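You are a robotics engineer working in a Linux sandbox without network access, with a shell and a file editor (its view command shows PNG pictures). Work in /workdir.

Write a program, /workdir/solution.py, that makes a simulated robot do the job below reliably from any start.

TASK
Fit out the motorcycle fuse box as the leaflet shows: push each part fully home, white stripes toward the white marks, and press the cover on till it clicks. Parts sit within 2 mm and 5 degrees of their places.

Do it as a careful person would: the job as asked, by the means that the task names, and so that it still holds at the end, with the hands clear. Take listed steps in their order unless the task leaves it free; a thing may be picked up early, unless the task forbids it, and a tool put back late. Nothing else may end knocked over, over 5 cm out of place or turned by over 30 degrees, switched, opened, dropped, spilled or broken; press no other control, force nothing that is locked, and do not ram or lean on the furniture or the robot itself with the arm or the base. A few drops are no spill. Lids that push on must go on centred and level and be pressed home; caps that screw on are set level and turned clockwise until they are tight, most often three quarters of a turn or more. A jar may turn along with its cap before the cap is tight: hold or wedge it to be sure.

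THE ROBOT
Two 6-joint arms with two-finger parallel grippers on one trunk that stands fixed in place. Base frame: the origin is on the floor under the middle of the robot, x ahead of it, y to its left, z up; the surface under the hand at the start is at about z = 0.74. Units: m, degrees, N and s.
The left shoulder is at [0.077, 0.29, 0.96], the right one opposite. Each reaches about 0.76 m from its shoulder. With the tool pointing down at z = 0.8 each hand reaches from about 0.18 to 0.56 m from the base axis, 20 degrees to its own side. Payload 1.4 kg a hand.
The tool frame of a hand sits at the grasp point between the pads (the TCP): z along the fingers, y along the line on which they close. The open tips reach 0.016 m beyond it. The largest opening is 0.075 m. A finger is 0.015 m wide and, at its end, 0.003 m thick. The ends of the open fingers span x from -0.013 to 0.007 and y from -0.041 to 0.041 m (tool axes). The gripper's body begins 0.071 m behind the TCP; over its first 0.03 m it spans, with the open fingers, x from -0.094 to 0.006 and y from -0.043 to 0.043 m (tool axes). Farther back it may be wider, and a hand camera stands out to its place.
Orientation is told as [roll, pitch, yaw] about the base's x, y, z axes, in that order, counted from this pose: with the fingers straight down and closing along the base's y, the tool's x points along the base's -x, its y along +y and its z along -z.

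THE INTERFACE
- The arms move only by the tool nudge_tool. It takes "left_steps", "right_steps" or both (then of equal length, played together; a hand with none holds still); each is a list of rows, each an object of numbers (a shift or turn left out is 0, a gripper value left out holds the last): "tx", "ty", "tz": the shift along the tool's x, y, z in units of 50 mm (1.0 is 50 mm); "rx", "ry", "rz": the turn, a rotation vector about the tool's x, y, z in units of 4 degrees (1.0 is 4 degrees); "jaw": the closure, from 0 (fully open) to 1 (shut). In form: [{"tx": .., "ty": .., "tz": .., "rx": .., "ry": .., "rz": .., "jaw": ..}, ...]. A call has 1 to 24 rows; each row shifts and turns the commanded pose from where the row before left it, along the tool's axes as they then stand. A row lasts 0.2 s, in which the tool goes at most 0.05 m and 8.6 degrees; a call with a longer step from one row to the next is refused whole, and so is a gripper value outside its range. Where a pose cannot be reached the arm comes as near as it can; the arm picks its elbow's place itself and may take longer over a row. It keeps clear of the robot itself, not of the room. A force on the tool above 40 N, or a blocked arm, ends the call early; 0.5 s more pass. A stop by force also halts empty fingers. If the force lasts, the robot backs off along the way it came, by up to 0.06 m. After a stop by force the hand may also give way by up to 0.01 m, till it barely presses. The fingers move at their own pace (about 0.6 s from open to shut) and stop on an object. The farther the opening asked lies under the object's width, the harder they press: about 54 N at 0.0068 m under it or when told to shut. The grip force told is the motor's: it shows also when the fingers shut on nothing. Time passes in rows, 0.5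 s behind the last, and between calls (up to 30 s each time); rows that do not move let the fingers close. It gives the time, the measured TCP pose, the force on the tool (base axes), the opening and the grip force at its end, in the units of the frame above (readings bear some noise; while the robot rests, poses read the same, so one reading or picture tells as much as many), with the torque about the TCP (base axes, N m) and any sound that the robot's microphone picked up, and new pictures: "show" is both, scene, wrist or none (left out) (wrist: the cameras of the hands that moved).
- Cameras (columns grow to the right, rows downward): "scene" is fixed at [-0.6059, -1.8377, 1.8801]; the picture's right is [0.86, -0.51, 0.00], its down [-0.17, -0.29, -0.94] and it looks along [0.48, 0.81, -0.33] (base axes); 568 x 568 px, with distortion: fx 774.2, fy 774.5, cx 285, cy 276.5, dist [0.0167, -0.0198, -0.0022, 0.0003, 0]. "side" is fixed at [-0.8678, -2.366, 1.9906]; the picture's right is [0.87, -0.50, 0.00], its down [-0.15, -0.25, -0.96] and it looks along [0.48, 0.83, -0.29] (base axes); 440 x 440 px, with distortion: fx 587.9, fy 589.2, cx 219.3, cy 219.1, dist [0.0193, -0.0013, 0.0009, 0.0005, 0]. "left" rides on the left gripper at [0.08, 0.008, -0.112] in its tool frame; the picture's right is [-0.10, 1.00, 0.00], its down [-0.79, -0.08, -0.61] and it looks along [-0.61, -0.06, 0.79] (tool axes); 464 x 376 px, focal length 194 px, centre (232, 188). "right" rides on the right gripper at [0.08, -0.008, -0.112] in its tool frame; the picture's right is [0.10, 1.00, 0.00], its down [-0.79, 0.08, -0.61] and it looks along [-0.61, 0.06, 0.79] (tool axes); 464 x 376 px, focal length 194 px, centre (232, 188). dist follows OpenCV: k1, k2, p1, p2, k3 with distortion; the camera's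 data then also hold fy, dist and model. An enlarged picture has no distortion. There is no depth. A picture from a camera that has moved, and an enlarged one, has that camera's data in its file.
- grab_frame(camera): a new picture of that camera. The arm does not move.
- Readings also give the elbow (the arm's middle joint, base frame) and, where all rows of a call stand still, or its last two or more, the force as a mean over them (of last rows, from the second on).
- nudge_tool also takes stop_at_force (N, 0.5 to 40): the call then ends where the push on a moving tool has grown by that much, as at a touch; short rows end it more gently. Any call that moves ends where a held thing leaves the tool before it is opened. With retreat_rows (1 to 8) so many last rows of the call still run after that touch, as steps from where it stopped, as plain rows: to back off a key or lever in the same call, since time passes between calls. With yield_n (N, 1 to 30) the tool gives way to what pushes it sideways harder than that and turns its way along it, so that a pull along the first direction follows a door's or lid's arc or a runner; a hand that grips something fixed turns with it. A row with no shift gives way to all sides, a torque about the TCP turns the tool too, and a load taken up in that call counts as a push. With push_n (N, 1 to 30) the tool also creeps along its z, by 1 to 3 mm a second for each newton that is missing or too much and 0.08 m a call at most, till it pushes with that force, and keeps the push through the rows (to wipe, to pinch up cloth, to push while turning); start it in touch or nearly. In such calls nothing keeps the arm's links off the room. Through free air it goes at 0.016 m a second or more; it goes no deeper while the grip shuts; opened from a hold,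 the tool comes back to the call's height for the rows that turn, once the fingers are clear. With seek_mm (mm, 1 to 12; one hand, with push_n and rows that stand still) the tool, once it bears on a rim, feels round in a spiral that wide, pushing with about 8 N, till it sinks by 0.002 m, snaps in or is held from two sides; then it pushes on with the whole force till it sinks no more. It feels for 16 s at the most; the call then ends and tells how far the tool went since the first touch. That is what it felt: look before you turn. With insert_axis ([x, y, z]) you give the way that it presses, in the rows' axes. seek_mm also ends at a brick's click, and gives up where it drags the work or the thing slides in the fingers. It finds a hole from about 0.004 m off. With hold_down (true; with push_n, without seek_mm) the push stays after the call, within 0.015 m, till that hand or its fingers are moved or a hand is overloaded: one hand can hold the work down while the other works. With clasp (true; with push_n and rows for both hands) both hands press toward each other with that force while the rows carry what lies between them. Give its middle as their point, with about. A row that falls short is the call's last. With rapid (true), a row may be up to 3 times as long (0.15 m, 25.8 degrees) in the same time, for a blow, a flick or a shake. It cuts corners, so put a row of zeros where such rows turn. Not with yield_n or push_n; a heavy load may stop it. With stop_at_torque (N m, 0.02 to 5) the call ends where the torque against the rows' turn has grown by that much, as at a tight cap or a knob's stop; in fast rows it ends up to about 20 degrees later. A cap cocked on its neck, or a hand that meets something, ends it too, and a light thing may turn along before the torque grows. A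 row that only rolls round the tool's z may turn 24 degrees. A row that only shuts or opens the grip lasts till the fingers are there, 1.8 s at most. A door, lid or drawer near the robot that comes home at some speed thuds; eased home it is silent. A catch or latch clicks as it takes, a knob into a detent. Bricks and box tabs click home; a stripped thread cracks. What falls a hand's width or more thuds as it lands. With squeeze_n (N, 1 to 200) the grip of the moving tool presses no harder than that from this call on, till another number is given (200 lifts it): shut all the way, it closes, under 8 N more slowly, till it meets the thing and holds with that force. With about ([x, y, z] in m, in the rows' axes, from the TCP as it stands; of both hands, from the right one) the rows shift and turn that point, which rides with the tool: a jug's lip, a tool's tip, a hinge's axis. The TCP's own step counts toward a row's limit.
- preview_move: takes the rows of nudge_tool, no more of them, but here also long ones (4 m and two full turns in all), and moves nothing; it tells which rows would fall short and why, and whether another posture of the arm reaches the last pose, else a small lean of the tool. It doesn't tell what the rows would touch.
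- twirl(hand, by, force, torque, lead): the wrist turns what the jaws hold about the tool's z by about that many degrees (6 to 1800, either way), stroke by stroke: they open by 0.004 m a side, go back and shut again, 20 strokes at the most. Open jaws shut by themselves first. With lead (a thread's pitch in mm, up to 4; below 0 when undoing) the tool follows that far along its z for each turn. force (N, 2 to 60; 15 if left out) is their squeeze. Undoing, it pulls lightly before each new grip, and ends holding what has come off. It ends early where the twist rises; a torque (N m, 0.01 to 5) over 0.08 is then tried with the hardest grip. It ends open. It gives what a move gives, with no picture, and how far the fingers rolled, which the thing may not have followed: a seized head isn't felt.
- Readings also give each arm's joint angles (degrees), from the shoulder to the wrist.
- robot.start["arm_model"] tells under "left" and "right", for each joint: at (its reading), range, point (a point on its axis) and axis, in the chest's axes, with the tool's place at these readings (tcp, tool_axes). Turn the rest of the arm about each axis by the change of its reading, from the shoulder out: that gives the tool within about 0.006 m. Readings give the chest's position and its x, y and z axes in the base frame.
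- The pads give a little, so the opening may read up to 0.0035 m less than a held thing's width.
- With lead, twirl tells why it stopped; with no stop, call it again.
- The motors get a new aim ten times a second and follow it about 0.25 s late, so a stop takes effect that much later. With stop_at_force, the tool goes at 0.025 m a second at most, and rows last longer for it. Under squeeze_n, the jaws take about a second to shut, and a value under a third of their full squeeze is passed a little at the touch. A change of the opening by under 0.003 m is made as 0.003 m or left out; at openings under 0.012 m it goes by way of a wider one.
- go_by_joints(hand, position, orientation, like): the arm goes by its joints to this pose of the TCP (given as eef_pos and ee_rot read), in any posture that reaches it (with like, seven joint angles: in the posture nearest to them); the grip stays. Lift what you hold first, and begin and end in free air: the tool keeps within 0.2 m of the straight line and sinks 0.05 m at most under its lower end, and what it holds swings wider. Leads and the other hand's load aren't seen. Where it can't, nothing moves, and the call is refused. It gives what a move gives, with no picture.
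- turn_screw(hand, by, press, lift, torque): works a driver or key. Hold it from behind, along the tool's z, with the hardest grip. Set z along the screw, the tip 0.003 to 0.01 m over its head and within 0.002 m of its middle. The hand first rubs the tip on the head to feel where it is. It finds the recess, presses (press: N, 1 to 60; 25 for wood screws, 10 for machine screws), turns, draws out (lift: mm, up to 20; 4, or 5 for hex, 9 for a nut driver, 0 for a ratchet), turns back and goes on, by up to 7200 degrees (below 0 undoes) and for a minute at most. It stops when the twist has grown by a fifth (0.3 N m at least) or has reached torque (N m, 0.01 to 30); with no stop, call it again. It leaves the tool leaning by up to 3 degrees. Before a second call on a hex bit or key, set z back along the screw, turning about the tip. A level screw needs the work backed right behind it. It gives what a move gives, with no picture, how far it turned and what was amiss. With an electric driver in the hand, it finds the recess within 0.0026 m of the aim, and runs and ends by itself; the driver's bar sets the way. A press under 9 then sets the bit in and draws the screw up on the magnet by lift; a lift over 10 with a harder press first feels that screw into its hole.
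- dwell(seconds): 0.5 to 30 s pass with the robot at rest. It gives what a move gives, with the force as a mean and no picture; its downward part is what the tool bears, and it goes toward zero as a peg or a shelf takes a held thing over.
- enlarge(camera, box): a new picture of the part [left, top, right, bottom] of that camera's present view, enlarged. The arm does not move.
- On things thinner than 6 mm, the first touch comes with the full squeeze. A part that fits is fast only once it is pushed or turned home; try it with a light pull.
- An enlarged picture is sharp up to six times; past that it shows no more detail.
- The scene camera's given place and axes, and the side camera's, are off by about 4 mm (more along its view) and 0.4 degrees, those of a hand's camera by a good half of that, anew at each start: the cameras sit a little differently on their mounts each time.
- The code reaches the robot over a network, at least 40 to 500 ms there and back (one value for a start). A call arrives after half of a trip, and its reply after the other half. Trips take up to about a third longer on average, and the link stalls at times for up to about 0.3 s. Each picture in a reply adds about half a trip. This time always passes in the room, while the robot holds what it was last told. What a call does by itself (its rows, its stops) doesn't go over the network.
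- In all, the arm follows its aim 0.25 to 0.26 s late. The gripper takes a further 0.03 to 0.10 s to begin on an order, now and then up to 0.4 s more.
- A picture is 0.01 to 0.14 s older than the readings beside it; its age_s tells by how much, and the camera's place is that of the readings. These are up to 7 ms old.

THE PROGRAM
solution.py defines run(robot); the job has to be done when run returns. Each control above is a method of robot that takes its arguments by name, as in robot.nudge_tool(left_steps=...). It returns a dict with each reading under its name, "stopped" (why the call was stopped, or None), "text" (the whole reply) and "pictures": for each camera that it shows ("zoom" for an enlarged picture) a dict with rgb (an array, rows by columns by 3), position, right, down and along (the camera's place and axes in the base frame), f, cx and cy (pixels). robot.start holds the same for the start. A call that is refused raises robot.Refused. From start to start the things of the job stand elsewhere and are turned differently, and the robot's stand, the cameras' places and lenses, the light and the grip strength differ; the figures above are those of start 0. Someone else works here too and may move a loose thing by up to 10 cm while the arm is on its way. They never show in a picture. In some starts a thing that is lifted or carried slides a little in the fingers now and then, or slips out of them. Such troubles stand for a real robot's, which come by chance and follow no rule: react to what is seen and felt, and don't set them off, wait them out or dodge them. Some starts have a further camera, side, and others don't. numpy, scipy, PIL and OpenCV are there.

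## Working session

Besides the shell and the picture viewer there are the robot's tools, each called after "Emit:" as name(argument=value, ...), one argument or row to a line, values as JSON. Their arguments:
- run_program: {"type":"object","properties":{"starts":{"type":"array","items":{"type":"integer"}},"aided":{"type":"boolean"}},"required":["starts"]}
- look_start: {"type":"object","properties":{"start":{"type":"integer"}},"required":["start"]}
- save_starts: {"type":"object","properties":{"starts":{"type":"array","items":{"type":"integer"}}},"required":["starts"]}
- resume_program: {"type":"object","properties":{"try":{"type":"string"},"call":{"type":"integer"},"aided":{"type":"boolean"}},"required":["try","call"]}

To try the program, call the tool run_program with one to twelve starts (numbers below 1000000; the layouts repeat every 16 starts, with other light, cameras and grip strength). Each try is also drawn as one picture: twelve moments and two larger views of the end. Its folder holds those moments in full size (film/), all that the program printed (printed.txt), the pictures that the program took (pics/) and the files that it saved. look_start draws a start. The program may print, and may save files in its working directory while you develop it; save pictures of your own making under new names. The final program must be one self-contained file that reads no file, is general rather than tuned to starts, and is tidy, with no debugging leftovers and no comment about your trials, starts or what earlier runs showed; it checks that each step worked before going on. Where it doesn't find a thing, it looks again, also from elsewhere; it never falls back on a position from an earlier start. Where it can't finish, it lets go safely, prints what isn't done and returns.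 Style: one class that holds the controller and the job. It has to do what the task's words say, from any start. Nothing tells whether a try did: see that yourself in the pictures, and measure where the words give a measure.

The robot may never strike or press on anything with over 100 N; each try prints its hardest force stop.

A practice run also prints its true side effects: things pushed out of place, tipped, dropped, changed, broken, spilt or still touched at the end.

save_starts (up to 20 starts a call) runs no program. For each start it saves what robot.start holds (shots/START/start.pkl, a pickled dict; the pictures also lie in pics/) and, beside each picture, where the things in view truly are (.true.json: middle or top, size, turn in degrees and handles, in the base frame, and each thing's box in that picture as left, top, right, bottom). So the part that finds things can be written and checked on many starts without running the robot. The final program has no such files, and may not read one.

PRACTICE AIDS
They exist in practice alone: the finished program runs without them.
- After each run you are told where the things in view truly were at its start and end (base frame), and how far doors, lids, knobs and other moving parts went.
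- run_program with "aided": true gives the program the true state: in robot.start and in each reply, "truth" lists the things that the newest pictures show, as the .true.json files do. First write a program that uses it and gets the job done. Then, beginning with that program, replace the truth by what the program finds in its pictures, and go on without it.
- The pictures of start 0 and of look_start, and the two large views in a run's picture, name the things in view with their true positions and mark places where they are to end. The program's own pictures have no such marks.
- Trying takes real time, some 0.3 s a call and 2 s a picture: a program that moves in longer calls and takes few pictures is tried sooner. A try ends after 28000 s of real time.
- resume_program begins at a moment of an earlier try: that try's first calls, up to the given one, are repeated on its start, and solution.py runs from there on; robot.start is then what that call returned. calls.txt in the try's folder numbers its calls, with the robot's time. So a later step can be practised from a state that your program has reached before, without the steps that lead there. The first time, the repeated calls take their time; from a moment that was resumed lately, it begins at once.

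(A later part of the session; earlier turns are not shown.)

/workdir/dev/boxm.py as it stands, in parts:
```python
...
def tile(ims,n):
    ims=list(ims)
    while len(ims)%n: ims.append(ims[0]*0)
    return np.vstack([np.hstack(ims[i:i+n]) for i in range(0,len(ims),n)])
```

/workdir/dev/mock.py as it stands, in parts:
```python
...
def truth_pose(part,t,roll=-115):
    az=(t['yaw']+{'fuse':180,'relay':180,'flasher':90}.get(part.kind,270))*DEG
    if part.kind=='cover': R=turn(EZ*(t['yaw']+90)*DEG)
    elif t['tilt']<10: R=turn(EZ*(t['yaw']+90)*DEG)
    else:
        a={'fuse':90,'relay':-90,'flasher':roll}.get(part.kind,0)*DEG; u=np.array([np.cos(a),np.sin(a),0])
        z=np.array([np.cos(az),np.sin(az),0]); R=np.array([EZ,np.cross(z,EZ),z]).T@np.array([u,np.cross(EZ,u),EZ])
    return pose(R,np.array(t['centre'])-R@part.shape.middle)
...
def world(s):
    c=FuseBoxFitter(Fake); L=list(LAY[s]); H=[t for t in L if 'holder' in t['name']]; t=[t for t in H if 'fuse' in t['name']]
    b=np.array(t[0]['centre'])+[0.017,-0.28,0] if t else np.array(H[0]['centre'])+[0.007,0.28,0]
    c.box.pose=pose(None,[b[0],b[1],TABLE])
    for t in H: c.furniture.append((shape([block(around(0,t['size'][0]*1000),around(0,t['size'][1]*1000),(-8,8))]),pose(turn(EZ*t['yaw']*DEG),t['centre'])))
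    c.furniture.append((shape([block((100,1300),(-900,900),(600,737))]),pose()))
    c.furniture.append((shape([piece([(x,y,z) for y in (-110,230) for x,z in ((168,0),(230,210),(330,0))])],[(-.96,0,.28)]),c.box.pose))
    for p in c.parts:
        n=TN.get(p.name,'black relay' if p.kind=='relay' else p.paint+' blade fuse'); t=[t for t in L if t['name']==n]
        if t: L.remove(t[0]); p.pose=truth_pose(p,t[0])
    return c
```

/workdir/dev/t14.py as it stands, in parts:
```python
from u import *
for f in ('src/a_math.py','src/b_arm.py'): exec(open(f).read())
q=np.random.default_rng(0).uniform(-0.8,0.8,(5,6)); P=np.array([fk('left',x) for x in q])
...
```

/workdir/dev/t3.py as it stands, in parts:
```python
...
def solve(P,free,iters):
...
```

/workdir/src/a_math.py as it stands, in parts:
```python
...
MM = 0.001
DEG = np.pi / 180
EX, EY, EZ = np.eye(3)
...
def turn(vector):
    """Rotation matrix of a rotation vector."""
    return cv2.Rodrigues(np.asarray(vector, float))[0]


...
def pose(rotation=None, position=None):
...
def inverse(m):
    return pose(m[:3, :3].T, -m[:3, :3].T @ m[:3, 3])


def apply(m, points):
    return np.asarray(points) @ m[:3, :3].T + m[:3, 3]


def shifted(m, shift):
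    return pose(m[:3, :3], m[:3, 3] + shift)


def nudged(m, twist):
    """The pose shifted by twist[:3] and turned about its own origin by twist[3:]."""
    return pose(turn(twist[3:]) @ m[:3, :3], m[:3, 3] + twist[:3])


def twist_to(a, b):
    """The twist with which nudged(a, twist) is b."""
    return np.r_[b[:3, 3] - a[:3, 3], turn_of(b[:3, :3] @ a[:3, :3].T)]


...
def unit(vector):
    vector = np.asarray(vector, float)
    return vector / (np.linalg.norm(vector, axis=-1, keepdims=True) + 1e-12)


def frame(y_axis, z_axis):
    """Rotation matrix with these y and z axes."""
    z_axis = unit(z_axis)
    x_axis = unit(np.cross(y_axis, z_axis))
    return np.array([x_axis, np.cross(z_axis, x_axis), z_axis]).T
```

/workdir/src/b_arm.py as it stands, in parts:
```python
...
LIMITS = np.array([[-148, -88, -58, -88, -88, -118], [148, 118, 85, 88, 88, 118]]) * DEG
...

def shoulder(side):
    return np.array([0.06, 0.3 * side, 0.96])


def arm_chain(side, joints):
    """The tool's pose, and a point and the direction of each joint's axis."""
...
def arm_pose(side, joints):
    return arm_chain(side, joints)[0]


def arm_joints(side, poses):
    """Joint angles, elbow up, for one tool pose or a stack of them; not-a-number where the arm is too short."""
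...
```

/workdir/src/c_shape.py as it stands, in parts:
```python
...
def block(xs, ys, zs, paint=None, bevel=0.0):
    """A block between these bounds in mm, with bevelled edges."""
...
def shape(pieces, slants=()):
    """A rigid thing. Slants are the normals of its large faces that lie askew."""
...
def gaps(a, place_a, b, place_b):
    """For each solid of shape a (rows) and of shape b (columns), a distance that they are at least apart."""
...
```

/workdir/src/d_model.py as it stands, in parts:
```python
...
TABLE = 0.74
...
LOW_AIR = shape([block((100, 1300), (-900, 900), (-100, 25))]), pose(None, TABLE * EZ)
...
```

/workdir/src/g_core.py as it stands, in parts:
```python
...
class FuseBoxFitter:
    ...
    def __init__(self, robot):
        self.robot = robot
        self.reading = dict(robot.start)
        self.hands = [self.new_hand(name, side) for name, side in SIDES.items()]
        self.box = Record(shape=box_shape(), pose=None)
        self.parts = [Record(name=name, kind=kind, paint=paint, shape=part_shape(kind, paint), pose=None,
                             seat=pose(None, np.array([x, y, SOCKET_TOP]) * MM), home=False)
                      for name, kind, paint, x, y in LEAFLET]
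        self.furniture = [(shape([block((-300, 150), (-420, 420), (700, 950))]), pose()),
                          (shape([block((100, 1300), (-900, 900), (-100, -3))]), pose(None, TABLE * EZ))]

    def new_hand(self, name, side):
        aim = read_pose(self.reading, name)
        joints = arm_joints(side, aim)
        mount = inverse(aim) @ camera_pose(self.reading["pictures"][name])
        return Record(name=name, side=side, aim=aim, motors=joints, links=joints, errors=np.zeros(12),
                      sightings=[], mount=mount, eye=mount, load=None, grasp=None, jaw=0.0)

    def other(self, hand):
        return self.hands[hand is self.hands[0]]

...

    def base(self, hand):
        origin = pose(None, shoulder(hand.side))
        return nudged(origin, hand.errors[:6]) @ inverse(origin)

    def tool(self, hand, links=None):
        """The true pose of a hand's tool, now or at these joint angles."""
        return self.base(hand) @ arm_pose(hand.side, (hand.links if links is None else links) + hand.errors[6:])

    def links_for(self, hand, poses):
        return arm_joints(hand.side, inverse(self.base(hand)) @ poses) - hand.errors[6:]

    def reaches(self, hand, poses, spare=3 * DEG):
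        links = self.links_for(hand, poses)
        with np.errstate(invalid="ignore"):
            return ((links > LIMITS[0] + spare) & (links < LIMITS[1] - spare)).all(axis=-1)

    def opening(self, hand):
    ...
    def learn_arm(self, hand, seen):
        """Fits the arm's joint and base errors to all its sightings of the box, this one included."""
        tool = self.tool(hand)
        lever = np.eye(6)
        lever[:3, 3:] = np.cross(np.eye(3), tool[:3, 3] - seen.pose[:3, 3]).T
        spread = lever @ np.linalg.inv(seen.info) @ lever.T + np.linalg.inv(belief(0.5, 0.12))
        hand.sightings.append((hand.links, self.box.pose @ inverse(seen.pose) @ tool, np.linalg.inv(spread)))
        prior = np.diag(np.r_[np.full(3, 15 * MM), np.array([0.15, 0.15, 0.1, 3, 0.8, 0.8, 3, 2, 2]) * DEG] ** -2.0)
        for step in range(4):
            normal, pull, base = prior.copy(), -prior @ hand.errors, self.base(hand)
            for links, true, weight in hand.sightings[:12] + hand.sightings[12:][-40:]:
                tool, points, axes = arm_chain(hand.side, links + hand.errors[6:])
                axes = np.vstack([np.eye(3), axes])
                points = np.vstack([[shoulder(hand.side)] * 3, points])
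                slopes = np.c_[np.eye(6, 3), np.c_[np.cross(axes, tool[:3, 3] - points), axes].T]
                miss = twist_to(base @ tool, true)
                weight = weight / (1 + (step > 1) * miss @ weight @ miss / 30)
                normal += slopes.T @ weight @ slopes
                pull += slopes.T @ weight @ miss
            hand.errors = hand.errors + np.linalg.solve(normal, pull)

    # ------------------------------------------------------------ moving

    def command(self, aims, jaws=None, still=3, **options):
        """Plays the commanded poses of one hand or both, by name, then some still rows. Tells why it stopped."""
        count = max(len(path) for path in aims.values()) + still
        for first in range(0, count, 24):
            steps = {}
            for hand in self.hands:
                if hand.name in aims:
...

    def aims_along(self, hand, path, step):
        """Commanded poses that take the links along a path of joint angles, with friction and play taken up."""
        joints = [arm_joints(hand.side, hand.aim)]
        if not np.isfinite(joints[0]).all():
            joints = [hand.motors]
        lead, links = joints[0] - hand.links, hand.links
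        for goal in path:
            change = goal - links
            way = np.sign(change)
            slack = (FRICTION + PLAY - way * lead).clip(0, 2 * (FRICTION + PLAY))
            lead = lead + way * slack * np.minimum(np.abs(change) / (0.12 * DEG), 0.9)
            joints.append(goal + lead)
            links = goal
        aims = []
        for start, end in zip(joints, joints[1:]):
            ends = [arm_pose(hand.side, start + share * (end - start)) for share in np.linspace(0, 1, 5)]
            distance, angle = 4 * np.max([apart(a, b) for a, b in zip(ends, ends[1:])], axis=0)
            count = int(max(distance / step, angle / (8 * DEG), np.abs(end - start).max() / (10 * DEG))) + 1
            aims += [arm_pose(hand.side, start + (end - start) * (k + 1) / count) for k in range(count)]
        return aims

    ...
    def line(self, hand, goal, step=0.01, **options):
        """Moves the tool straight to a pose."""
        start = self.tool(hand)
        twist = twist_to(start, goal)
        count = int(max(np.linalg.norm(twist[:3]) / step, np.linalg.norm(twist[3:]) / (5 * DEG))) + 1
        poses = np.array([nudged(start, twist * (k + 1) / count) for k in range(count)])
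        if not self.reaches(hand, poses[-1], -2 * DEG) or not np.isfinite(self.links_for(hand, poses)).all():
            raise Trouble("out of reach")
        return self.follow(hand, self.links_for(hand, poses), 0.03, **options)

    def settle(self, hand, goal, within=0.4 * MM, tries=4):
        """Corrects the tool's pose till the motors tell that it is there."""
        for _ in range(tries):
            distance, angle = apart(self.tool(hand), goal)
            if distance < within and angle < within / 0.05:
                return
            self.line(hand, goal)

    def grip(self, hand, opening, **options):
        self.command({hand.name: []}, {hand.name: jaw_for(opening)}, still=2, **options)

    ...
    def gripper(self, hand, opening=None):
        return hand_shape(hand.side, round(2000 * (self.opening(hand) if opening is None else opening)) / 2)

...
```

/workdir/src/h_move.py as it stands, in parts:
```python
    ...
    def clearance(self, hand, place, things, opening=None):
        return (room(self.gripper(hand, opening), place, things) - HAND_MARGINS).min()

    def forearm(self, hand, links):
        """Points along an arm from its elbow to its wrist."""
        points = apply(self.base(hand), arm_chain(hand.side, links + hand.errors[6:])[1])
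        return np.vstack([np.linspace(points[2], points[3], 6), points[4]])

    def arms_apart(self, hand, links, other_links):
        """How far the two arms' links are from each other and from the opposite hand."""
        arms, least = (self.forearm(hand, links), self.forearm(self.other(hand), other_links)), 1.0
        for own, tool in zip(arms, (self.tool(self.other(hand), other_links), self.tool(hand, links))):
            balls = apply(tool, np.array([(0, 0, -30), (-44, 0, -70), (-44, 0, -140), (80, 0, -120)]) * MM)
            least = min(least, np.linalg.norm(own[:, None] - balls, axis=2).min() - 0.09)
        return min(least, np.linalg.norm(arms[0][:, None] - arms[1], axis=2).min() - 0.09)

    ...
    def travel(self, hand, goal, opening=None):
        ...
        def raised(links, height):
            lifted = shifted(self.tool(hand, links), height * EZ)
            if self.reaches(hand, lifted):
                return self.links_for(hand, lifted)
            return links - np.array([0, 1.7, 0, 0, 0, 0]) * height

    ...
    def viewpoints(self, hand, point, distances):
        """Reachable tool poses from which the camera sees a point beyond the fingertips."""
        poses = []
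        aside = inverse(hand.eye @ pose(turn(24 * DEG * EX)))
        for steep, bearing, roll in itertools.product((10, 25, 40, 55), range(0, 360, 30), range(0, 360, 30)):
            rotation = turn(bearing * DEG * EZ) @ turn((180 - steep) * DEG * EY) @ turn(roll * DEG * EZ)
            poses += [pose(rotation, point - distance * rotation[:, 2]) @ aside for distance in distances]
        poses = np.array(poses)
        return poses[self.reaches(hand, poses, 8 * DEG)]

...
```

View /workdir/dev/out/a.png

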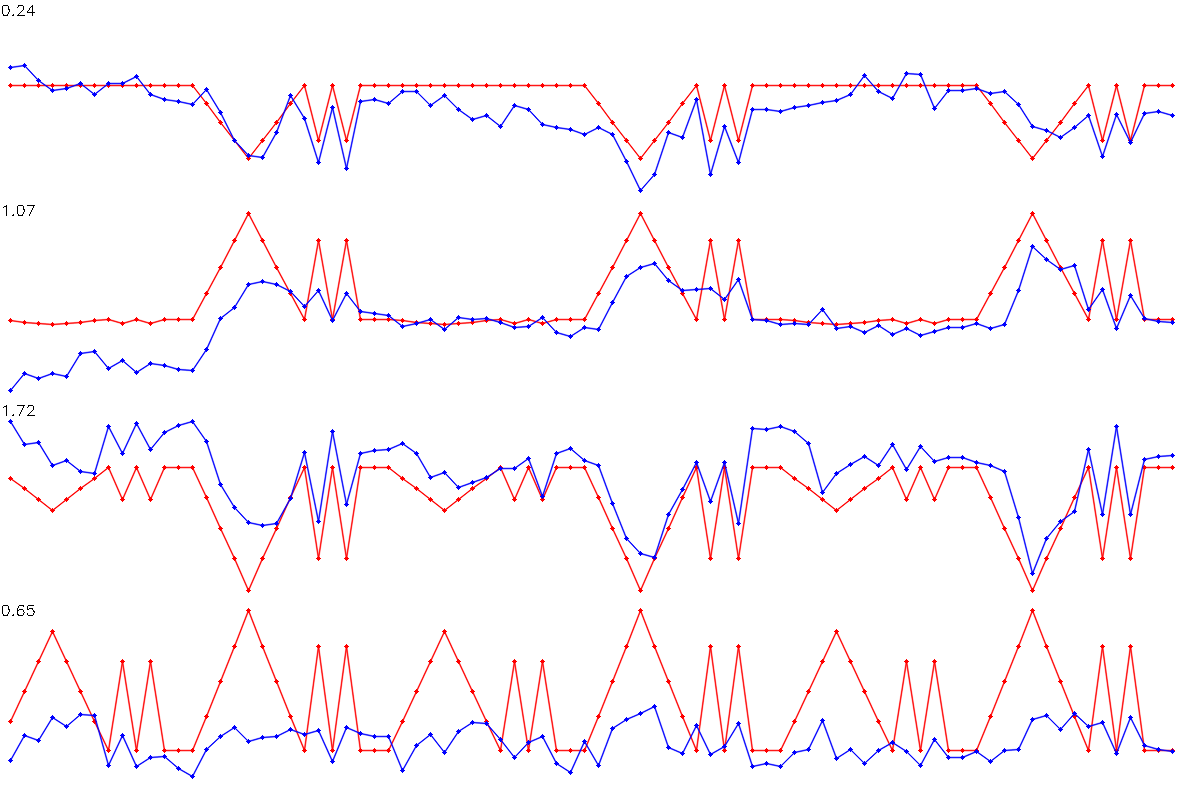

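```bash
cd /workdir && python3 - <<'EOF'
import re
p='src/g_core.py'; s=open(p).read()
s=s.replace("errors=np.zeros(12),","errors=np.zeros(18),")
s=s.replace('''    def tool(self, hand, links=None):
        """The true pose of a hand's tool, now or at these joint angles."""
        return self.base(hand) @ arm_pose(hand.side, (hand.links if links is None else links) + hand.errors[6:])

    def links_for(self, hand, poses):
        return arm_joints(hand.side, inverse(self.base(hand)) @ poses) - hand.errors[6:]

    def reaches(self, hand, poses, spare=3 * DEG):
        links = self.links_for(hand, poses)
        with np.errstate(invalid="ignore"):
            return ((links > LIMITS[0] + spare) & (links < LIMITS[1] - spare)).all(axis=-1)
''','''    def tool(self, hand, links=None):
        """The true pose of a hand's tool, now or at these joint angles."""
        return hand.base @ arm_pose(hand.side, (hand.links if links is None else links) + hand.zeros) @ hand.tip

    def links_for(self, hand, poses):
        return arm_joints(hand.side, inverse(hand.base) @ poses @ inverse(hand.tip)) - hand.zeros

    def spare(self, hand, poses):
        """How far the joints stay from their limits at these poses; negative out of reach."""
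        links = self.links_for(hand, poses)
        return np.nan_to_num(np.minimum(links - LIMITS[0], LIMITS[1] - links).min(axis=-1), nan=-1.0)
''')
s=s.replace('''    def base(self, hand):
        origin = pose(None, shoulder(hand.side))
        return nudged(origin, hand.errors[:6]) @ inverse(origin)

''','')
s=s.replace('''sightings=[], mount=mount''','''base=pose(), zeros=np.zeros(6), tip=pose(), sightings=[],
                      mount=mount''')
a=s.index("        prior = np.diag(np.r_[np.full(3, 15"); b=s.index("    # ------------------------------------------------------------ moving")
s=s[:a]+'''        prior, origin = np.diag(ARM_DOUBTS ** -2.0), pose(None, shoulder(hand.side))
        for step in range(4):
            normal, pull = prior.copy(), -prior @ hand.errors
            for links, true, weight in hand.sightings[:12] + hand.sightings[12:][-40:]:
                tool, points, axes = arm_chain(hand.side, links + hand.zeros)
                axes = np.vstack([np.eye(3), axes])
                points = np.vstack([[shoulder(hand.side)] * 3, points])
                slopes = np.c_[np.eye(6, 3), np.c_[np.cross(axes, tool[:3, 3] - points), axes].T,
                               np.kron(np.eye(2), tool[:3, :3])]
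                miss = twist_to(hand.base @ tool @ hand.tip, true)
                weight = weight / (1 + (step > 1) * miss @ weight @ miss / 30)
                normal += slopes.T @ weight @ slopes
                pull += slopes.T @ weight @ miss
            hand.errors = hand.errors + np.linalg.solve(normal, pull)
            hand.base = nudged(origin, hand.errors[:6]) @ inverse(origin)
            hand.zeros, hand.tip = hand.errors[6:12], nudged(pose(), hand.errors[12:])

'''+s[b:]
s=s.replace("if not self.reaches(hand, poses[-1], -2 * DEG) or","if self.spare(hand, poses[-1]) < -2 * DEG or")
a=s.index("    def settle("); b=s.index("    def grip(")
s=s[:a]+'''    def settle(self, hand, goal, within=1.0, tries=4):
        """Corrects the tool's place till the motors tell that it is within these mm, along the base's axes."""
        for _ in range(tries):
            miss = twist_to(self.tool(hand), goal)
            if np.linalg.norm(miss[3:]) > 1.3 * DEG or np.linalg.norm(miss[:3]) > 5 * MM:
                self.line(hand, goal)
            elif (np.abs(miss[:3]) > np.array(within) * MM).any():
                tool, points, axes = arm_chain(hand.side, hand.links + hand.zeros)
                slopes = np.cross(axes, tool[:3, 3] - points).T[:, :3]
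                change = 0.8 * np.linalg.solve(slopes.T @ slopes + 0.001 * np.eye(3), slopes.T @ miss[:3])
                change[1] += np.clip(change[1], -0.1 * DEG, 0.1 * DEG)
                joints = self.aimed_joints(hand)
                self.command({hand.name: [arm_pose(hand.side, joints + np.r_[change, 0, 0, 0] * share)
                                          for share in (0.33, 0.67, 1)]})
            else:
                return

'''+s[b:]
s=s.replace('''        joints = [arm_joints(hand.side, hand.aim)]
        if not np.isfinite(joints[0]).all():
            joints = [hand.motors]
''','''        joints = [self.aimed_joints(hand)]
''')
s=s.replace('''    def aims_along(''','''    def aimed_joints(self, hand):
        joints = arm_joints(hand.side, hand.aim)
        return joints if np.isfinite(joints).all() else hand.motors

    def aims_along(''')
s=s.replace("np.minimum(np.abs(change) / (0.12 * DEG), 0.9)","np.minimum(np.abs(change) / (0.3 * DEG), 0.7)")
s=s.replace("block((100, 1300), (-900, 900), (-100, -3))","block((100, 1300), (-900, 900), (-100, -1))")
open(p,'w').write(s)
p='src/h_move.py'; s=open(p).read()
s=s.replace("apply(self.base(hand), arm_chain(hand.side, links + hand.errors[6:])[1])","apply(hand.base, arm_chain(hand.side, links + hand.zeros)[1])")
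s=s.replace("if self.reaches(hand, lifted):","if self.spare(hand, lifted) > 2 * DEG:").replace("poses[self.reaches(hand, poses, 8 * DEG)]","poses[self.spare(hand, poses) > 8 * DEG]")
open(p,'w').write(s)
p='src/b_arm.py'; s=open(p).read()
s=s.replace('''

def shoulder''','''
# How large an arm's errors may be: the shift and turn of its base, its joints' zeros, the shift and turn of its tool.
ARM_DOUBTS = np.r_[np.full(3, 25 * MM), np.array([0.15, 0.15, 0.1, 3, 0.8, 0.8, 3, 2, 2]) * DEG,
                   np.full(3, 1.5 * MM), np.full(3, 0.25 * DEG)]


def shoulder''',1)
open(p,'w').write(s)
EOF
cat > src/f_grasp.py <<'EOF'


# ---------------------------------------------------------------- ways to hold a part

PAD = np.array([(7, 15), (-4, 15), (-16.5, 0), (-25, -13), (7, -13)]) * MM      # a finger's inner face: tool x, z
TIPS = np.array([(7, 15.8), (-3.9, 15.8), (-16.6, 0), (-27, -13), (7.5, -13)]) * MM
HAND_MARGINS = np.array([0, 0, 1, 1, 2.5, 2.5, 4, 5, 5, 5]) * MM                # for each solid of a gripper
RISE = 0.04                                                                     # the height of an approach
TURNS = Rotation.random(1500, 0).as_matrix()


def body_points(part):
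    return np.vstack([p.points for p in part.shape.solids if p.paint not in ("metal", "white")])


def hold_at(part, place, width):
    """A hold with the tool at this pose in the part's frame: how much of the pads bears on the part, and where."""
    points = body_points(part)
    plane = place[:3, [0, 2]]
    middle = (points.min(axis=0) + points.max(axis=0)) / 2
    face = cv2.convexHull(((points - place[:3, 3]) @ plane / MM).astype(np.float32))
    area, patch = cv2.intersectConvexConvex(face, (PAD / MM).astype(np.float32))
    spot = place[:3, 3] + plane @ patch[:, 0].mean(axis=0) * MM - middle if area > 0 else np.zeros(3)
    return Record(pose=place, width=width, area=area, spot=spot, onward={})


def holds(part, closings, floor, toward, tilts):
    """Holds that close along these axes, tilted from pointing toward, with the fingers above a (normal, height)."""
    points = body_points(part)
    middle, size = (points.min(axis=0) + points.max(axis=0)) / 2, np.ptp(points, axis=0)
    shifts = [share * size[2] * EZ for share in (0, 0.3, -0.3)]
    if part.kind == "cover":
        shifts = [share * size[1] * EY for share in (0, 0.15, -0.15, 0.3, -0.3)]
    found = {}
    for closing in closings:
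        span = (part.shape.corners if abs(closing[2]) > 0.3 else points) @ closing
        centre = middle + closing * ((span.max() + span.min()) / 2 - middle @ closing)
        straight = unit(toward - closing * (toward @ closing))
        rise = unit(floor[0] - closing * (floor[0] @ closing))
        for way, tilt, shift, depth in itertools.product((1, -1), tilts, shifts, (4, 11)):
            rotation = frame(way * closing, turn(closing * tilt * DEG) @ straight)
            position = centre + shift - closing * (shift @ closing) - rotation @ (-1, 0, depth) * MM
            lowest = ((position + TIPS @ rotation[:, [0, 2]].T) @ floor[0]).min()
            lowest -= abs(closing @ floor[0]) * (np.ptp(span) / 2 + 8 * MM)
            position = position + rise * max(0, floor[1] - lowest) / (rise @ floor[0])
            hold = hold_at(part, pose(rotation, position), np.ptp(span))
            if hold.area > 15:
                found.setdefault((*closing, way, tilt, *np.round(position / (2.5 * MM))), hold)
    return list(found.values())


def seats_of(part):
    """The poses in the box's frame at which a part is home."""
    either_way = part.kind in ("fuse", "diode", "cover")
    return [part.seat, part.seat @ pose(turn(np.pi * EZ))][:1 + either_way]


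def drawn_back(place, distance):
    return shifted(place, -distance * place[:3, 2])
EOF
cat > src/i_plan.py <<'EOF'

    # ------------------------------------------------------------ planning

    def strain(self, hand, poses):
        """A cost that grows near the joints' limits and is infinite out of reach."""
        spare = self.spare(hand, poses)
        return np.where(spare > 2 * DEG, (1 - spare / (20 * DEG)).clip(0) ** 2, np.inf)

    def access(self, hand, place, width, things):
        """The cost of coming down on a tool pose from above, and the opening that there is room for."""
        strain = self.strain(hand, np.array([place, shifted(place, RISE * EZ)])).max()
        if np.isfinite(strain):
            for extra, cost in ((14, 0), (9, 0.3), (5, 1.0)):
                opening = min(width + extra * MM, 0.075)
                gap = self.clearance(hand, place, things, opening)
                if gap > 0.2 * MM:
                    return strain + cost, opening
        return np.inf, None

    def seating(self, hand, part, hold):
        """The cheapest way to put a part home with this hold."""
        best = Record(cost=np.inf, take=None)
        if hold.pose[2, 2] > -0.4 or abs(hold.pose[2, 1]) > 0.3 or hold.area < 15:
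            return best
        grip = 40 / hold.area + (np.arccos(-hold.pose[2, 2]) / (60 * DEG)) ** 3
        grip += abs(hold.spot @ np.cross(hold.pose[:3, 1], EZ)) / (0.1 if part.kind == "cover" else 0.015)
        for seat in seats_of(part):
            cost, opening = self.access(hand, self.box.pose @ seat @ hold.pose, hold.width,
                                        self.things(part, *self.hands) + self.furniture)
            if grip + cost < best.cost:
                best = Record(cost=grip + cost, take=None, seat=self.box.pose @ seat, opening=opening)
        return best

    def seat_holds(self, hand, part):
        """All holds with which a hand can put a part home, with their costs, the cheapest first."""
        if hand.name not in part.seat_holds:
            angles = {"flasher": range(0, 180, 15), "cover": (0,)}.get(part.kind, (0, 90))
            found = holds(part, [turn(a * DEG * EZ) @ EX for a in angles], (EZ, 1.5 * MM), -EZ, range(-55, 56, 5))
            found = [(self.seating(hand, part, hold).cost, hold) for hold in found]
            part.seat_holds[hand.name] = sorted((f for f in found if np.isfinite(f[0])), key=lambda f: f[0])
        return part.seat_holds[hand.name]

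    def finger_gap(self, giver, give, take):
        """How near the hands come to each other while a part changes from one hold to the other."""
        taker, least = self.other(giver), 1.0
        for loose_give, back_give, loose_take, back_take in (
                (0, 0, 0, 0), (0, 0, 10, 0), (8, 0, 0, 0), (0, 0, 10, 14), (8, 14, 0, 0), (0, 0, 10, 30), (8, 30, 0, 0)):
            gap = gaps(self.gripper(giver, give.width + loose_give * MM), drawn_back(give.pose, back_give * MM),
                       self.gripper(taker, take.width + loose_take * MM), drawn_back(take.pose, back_take * MM))
            least = min(least, (gap - HAND_MARGINS - HAND_MARGINS[:, None]).min())
            if least < MM:
                break
        return least

    def meeting(self, giver, part, give, take):
        """A pose of the part in free air at which both hands reach it with these holds, and its cost."""
        taker = self.other(giver)
        spots = np.array(list(itertools.product((0.36, 0.43), (-0.1, 0, 0.1), (TABLE + 0.09, TABLE + 0.15))))
        places = np.tile(np.eye(4), (len(spots) * len(TURNS), 1, 1))
        places[:, :3, :3], places[:, :3, 3] = np.tile(TURNS, (len(spots), 1, 1)), np.repeat(spots, len(TURNS), axis=0)
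        costs = 4 * (places[:, 2, 3] - TABLE - 0.09)
        for hand, hold in ((giver, give), (taker, take)):
            for back in (0, RISE):
                costs = costs + self.strain(hand, places @ drawn_back(hold.pose, back)) / 2
                places, costs = places[np.isfinite(costs)], costs[np.isfinite(costs)]
            sights = places[:, :3, :3] @ unit(part.shape.middle - (hold.pose @ hand.eye)[:3, 3])
            costs = costs + 0.25 * (1 + sights[:, 2])
        things = self.things(part, *self.hands) + self.furniture + [LOW_AIR]
        for k in np.argsort(costs)[:25]:
            tools = places[k] @ give.pose, places[k] @ take.pose
            if (self.arms_apart(giver, self.links_for(giver, tools[0]), self.links_for(taker, tools[1])) > 0.01
                    and all(self.clearance(hand, tool, things, 0.075) > 12 * MM
                            for hand, tool in zip((giver, taker), tools))):
                return places[k], costs[k]
        return None, np.inf

    def onward(self, hand, part, hold):
        """The cheapest way home for a part held like this: straight on, or by way of the other hand."""
        if hand.name not in hold.onward:
            best, searches = self.seating(hand, part, hold), 0
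            for cost, take in self.seat_holds(self.other(hand), part):
                if cost + 1.2 >= best.cost or searches == 4 or part.kind == "cover":
                    break
                gap = self.finger_gap(hand, hold, take)
                cost += 1 + 1.5 * max(0, 1 - gap / (4 * MM))
                if gap >= MM and cost + 0.2 < best.cost:
                    place, extra = self.meeting(hand, part, hold, take)
                    searches += 1
                    if cost + extra < best.cost:
                        best = Record(cost=cost + extra, take=take, meeting=place)
            hold.onward[hand.name] = best
        return hold.onward[hand.name]

    def table_holds(self, part, askew=False):
        """Holds for a part as it lies, with their costs. Those askew turn the part as the fingers close."""
        up = part.pose[2, :3]
        closings = [axis for axis in (EX, EY) if abs(axis @ up) < 0.5]
        if part.kind == "flasher":
            closings = [unit(np.cross(up, EZ))] if abs(up[2]) < 0.7 else [
                turn(a * DEG * EZ) @ EX for a in range(0, 180, 30)]
        if part.kind == "cover":
            closings = [axis for axis in (EX, EZ) if abs(axis @ up) < 0.5]
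        if askew:
            closings = [turn(up * a * DEG) @ closings[0] for a in (range(-80, 91, 10) if part.kind != "cover" else ())]
        found = holds(part, closings, (up, (part.shape.corners @ up).min() + 0.5 * MM), -up, range(-65, 66, 5))
        return [(20 / hold.area + np.linalg.norm(hold.spot) / (4 * part.shape.radius)
                 + (np.arccos(np.clip(-hold.pose[:3, 2] @ up, -1, 1)) / (60 * DEG)) ** 2, hold)
                for hold in found if hold.width < 0.069]

    def picks(self, place, found):
        """The (cost, hand, hold) that are in reach for a part at this pose, the cheapest first."""
        picks = []
        for hand in self.hands if found else ():
            strains = self.strain(hand, place @ np.array([hold.pose for _, hold in found]))
            picks += [(cost, strain, hand, hold) for (cost, hold), strain in zip(found, strains) if np.isfinite(strain)]
        return [(cost, hand, hold) for cost, _, hand, hold in sorted(picks, key=lambda p: p[0] + p[1])]

    def best_pick(self, part, place, found, limit=np.inf):
        """The cheapest of these holds with which a part at this pose gets home."""
        things, best = self.things(part, *self.hands) + self.furniture, None
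        least = min((seats[0][0] for seats in (self.seat_holds(hand, part) for hand in self.hands) if seats),
                    default=np.inf)
        for cost, hand, hold in self.picks(place, found):
            if cost + least < limit and cost + getattr(hold.onward.get(hand.name), "cost", 0) < limit:
                extra, opening = self.access(hand, place @ hold.pose, hold.width, things)
                if cost + extra + least < limit and cost + extra + self.onward(hand, part, hold).cost < limit:
                    limit = cost + extra + self.onward(hand, part, hold).cost
                    best = Record(cost=limit, hand=hand, hold=hold, opening=opening)
        return best
EOF
sed -i 's/seat=pose(None, np.array(\[x, y, SOCKET_TOP\]) \* MM), home=False)/seat=pose(None, np.array([x, y, SOCKET_TOP]) * MM), home=False, seat_holds={})/' src/g_core.py
cat > dev/t19.py <<'EOF'
from mock import *
def desc(h): return 'c%s z%s a%d p%s'%(np.round(h.pose[:3,1],1)+0,np.round(h.pose[:3,2],1)+0,h.area,(h.pose[:3,3]*1000).round().astype(int))
np.set_printoptions(precision=1,formatter={'float':lambda x:'%g'%x})
for s in map(int,sys.argv[1:]):
    c=world(s); print(s,c.box.pose[:2,3])
    for p in c.parts[:-1]:
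        if p.pose is None: continue
        t0=time.time(); sh=[c.seat_holds(h,p) for h in c.hands]; t1=time.time()
        b=c.best_pick(p,p.pose,c.table_holds(p))
        o=b and c.onward(b.hand,p,b.hold)
        print('%-8s'%p.name[:8],['%.1f'%x[0][0] if x else '-' for x in sh],'%.1fs %.1fs'%(t1-t0,time.time()-t1),b and '%.1f %s %s'%(b.cost,b.hand.name[0],desc(b.hold)),b and ('DIRECT' if o.take is None else '-> %s gap%.1f'%(desc(o.take),1000*c.finger_gap(b.hand,b.hold,o.take))))
        p.pose=c.box.pose@p.seat; p.home=True
EOF
OMP_NUM_THREADS=1 python3 dev/t19.py 0 2 6
```

```text
0 [0.552 -0.12]
ignition ['1.7', '0.3'] 0.3s 0.7s 3.5 r c[0 1 0] z[-1 0 -0.2] a349 p[ 5  0 10] -> c[0 1 0] z[0.8 0 -0.6] a213 p[-10   0  39] gap7.5
diode    ['-', '0.4'] 0.3s 0.4s None None
start re ['0.6', '0.4'] 0.4s 6.2s 1.6 l c[1 0 0] z[0 1 0] a325 p[ 0 -4  6] -> c[0 1 0] z[0.5 0 -0.9] a268 p[-3  0 24] gap4.1
lights r ['1.1', '0.2'] 0.3s 1.3s 1.9 r c[-1 0 0] z[0 0.9 -0.4] a296 p[ 0 -4 22] DIRECT
fan rela ['-', '0.2'] 0.3s 0.2s 1.4 r c[1 0 0] z[0 0.6 -0.8] a454 p[ 0 -2 17] DIRECT
flasher  ['2.2', '0.1'] 2.6s 7.2s 1.8 l c[-0.9 0.4 0] z[0.4 0.9 0.2] a300 p[ -5 -10   4] -> c[0.3 1 0] z[0.2 -0.1 -1] a164 p[-4  1 38] gap4.0
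red fuse ['0.8', '0.4'] 0.5s 0.3s None None
green fu ['1.0', '0.4'] 0.5s 1.1s 3.6 l c[-1 0 0] z[0 -1 0.3] a28 p[ 0 14  1] -> c[0 1 0] z[0.2 0 -1] a89 p[-3  0 21] gap1.1
blue fus ['1.1', '0.4'] 0.5s 0.2s None None
orange f ['1.2', '0.4'] 0.6s 0.9s None None
yellow f ['1.7', '0.4'] 0.6s 0.2s None None
purple f ['-', '0.4'] 0.5s 0.1s None None
2 [0.602 -0.07]
ignition ['-', '0.9'] 0.3s 0.0s None None
diode    ['-', '0.7'] 0.3s 0.3s None None
start re ['0.7', '0.8'] 0.3s 0.6s 2.3 r c[1 0 0] z[0 1 0.1] a223 p[  0 -11   5] -> c[0 1 0] z[0.7 0 -0.7] a278 p[-4  0 23] gap4.5
lights r ['1.1', '0.5'] 0.3s 0.7s 2.9 r c[-1 0 0] z[0 0.9 0.4] a212 p[  0 -10   0] -> c[0 1 0] z[0.8 0 -0.6] a282 p[-4  0 23] gap3.7
fan rela ['-', '0.4'] 0.3s 0.1s None None
flasher  ['-', '0.2'] 2.0s 5.7s 2.1 l c[-0.9 0.4 0] z[0.4 0.8 0.5] a252 p[-4 -8  0] -> c[-0.7 0.7 0] z[0.4 0.4 -0.9] a175 p[-5 -5 36] gap5.1
red fuse ['0.8', '0.8'] 0.4s 0.3s 4.9 l c[-1 0 0] z[0 -0.6 -0.8] a18 p[ 0 13 14] DIRECT
green fu ['1.0', '0.7'] 0.5s 0.5s None None
blue fus ['1.1', '0.6'] 0.5s 0.3s None None
orange f ['1.2', '0.6'] 0.5s 0.2s None None
yellow f ['1.3', '0.5'] 0.5s 0.1s None None
purple f ['-', '0.5'] 0.4s 0.2s None None
6 [0.552 -0.07]
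ignition ['0.7', '0.4'] 0.3s 0.8s 3.1 r c[0 -1 0] z[-0.9 0 0.3] a243 p[10  0  4] -> c[0 1 0] z[0.8 0 -0.6] a337 p[-4  0 35] gap4.2
diode    ['-', '0.4'] 0.3s 0.4s None None
start re ['0.4', '0.4'] 0.4s 4.7s 2.1 r c[-1 0 0] z[0 0.9 0.3] a222 p[  0 -10   0] -> c[0 1 0] z[0.6 0 -0.8] a271 p[-3  0 24] gap3.8
lights r ['0.6', '0.4'] 0.4s 0.1s None None
fan rela ['1.1', '0.2'] 0.3s 1.4s 1.4 r c[1 0 0] z[0 0.6 -0.8] a454 p[ 0 -2 17] DIRECT
flasher  ['1.1', '0.1'] 2.6s 0.8s None None
red fuse ['0.6', '0.5'] 0.5s 1.3s 2.9 l c[1 0 0] z[0 -0.8 -0.6] a35 p[ 0 13  8] DIRECT
green fu ['0.7', '0.5'] 0.5s 0.8s None None
blue fus ['0.8', '0.4'] 0.5s 1.2s 4.8 l c[-1 0 0] z[0 -1 0.3] a28 p[ 0 14  1] -> c[0 1 0] z[0.2 0 -1] a89 p[-3  0 21] gap1.1
orange f ['1.0', '0.4'] 0.6s 0.0s None None
yellow f ['1.1', '0.4'] 0.6s 0.7s None None
purple f ['1.2', '0.4'] 0.5s 0.1s None None
```

```bash
cd /workdir && cat > dev/t20.py <<'EOF'
from mock import *
seen=set()
for s in range(16):
    c=world(s); key=tuple(c.box.pose[:2,3].round(3))
    if key in seen: continue
    seen.add(key); out=[]
    for p in c.parts[:-1]:
        if p.kind in('fuse','diode'):
            p.pose=truth_pose(p,dict(yaw=0,tilt=90,centre=[0.4,0,0.745])); H=c.table_holds(p); r=''
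            for h in c.hands:
                t={}
                for cost,g in H:
                    if g.pose[2,2]<-0.4 and c.clearance(h,shifted(p.pose,[0,0,TABLE-apply(p.pose,p.shape.corners)[:,2].min()])@g.pose,[c.furniture[-2]],g.width+0.01)>0 and np.isfinite(c.seating(h,p,g).cost):
                        t.setdefault('T' if g.pose[2,0]>0 else 'B',[]).append(round(np.arccos(-g.pose[2,2])/DEG))
                r+=''.join('%s%s%d-%d'%(h.name[0],k,min(v),max(v)) for k,v in t.items())
            out.append(r or '--')
        p.pose=c.box.pose@p.seat
    print(s,key[0],key[1],' '.join(out))
EOF
sed -i 's/(-900,900),(600,737))/(-900,900),(600,739))/' dev/mock.py; OMP_NUM_THREADS=1 python3 dev/t20.py
```

```text
0 0.552 -0.12 rB55-60 lB55-55rB55-55 lB55-60rB55-55 lB55-55rB55-60 lB55-65 lB55-55rB55-55rT40-50 rB55-55rT40-45
1 0.552 0.03 lB55-60rB55-60 lB55-55lT40-50rB55-55 lB55-60lT40-50rB55-55 lB55-55lT40-40rB55-60 lB55-65 lB55-55rB55-55rT40-50 lB55-55rB55-55rT40-45
2 0.602 -0.07 rB55-60 lB55-55lT40-50rB55-55 lB55-60lT40-45rB55-55 lB55-55rB55-60 lB55-65 rB55-55rT40-50 rB55-55rT40-45
3 0.602 -0.12 rB55-60 lB55-55rB55-55 lB55-60rB55-55 rB55-60 lB65-65 rB55-55rT40-50 rB55-55rT40-45
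5 0.552 -0.17 rB55-60 lB55-55rB55-55 lB55-60rB55-55 lB55-55rB55-60 lB60-65 rB55-55rT40-50 rB55-55rT40-45
6 0.552 -0.07 rB55-60 lB55-55lT40-50rB55-55 lB55-60rB55-55 lB55-55rB55-60 lB55-65 lB55-55rB55-55rT40-50 lB55-55rB55-55rT40-45
11 0.552 -0.02 lB55-60rB55-60 lB55-55lT40-50rB55-55 lB55-60lT40-50rB55-55 lB55-55lT40-40rB55-60 lB55-65 lB55-55rB55-55rT40-50 lB55-55rB55-55rT40-45
15 0.602 -0.02 rB55-60 lB55-55lT40-50rB55-55 lB55-60lT40-50rB55-55 lB55-55lT40-40rB55-60 lB55-65 lB55-55rB55-55rT40-50 lB55-55rB55-55rT40-45
```

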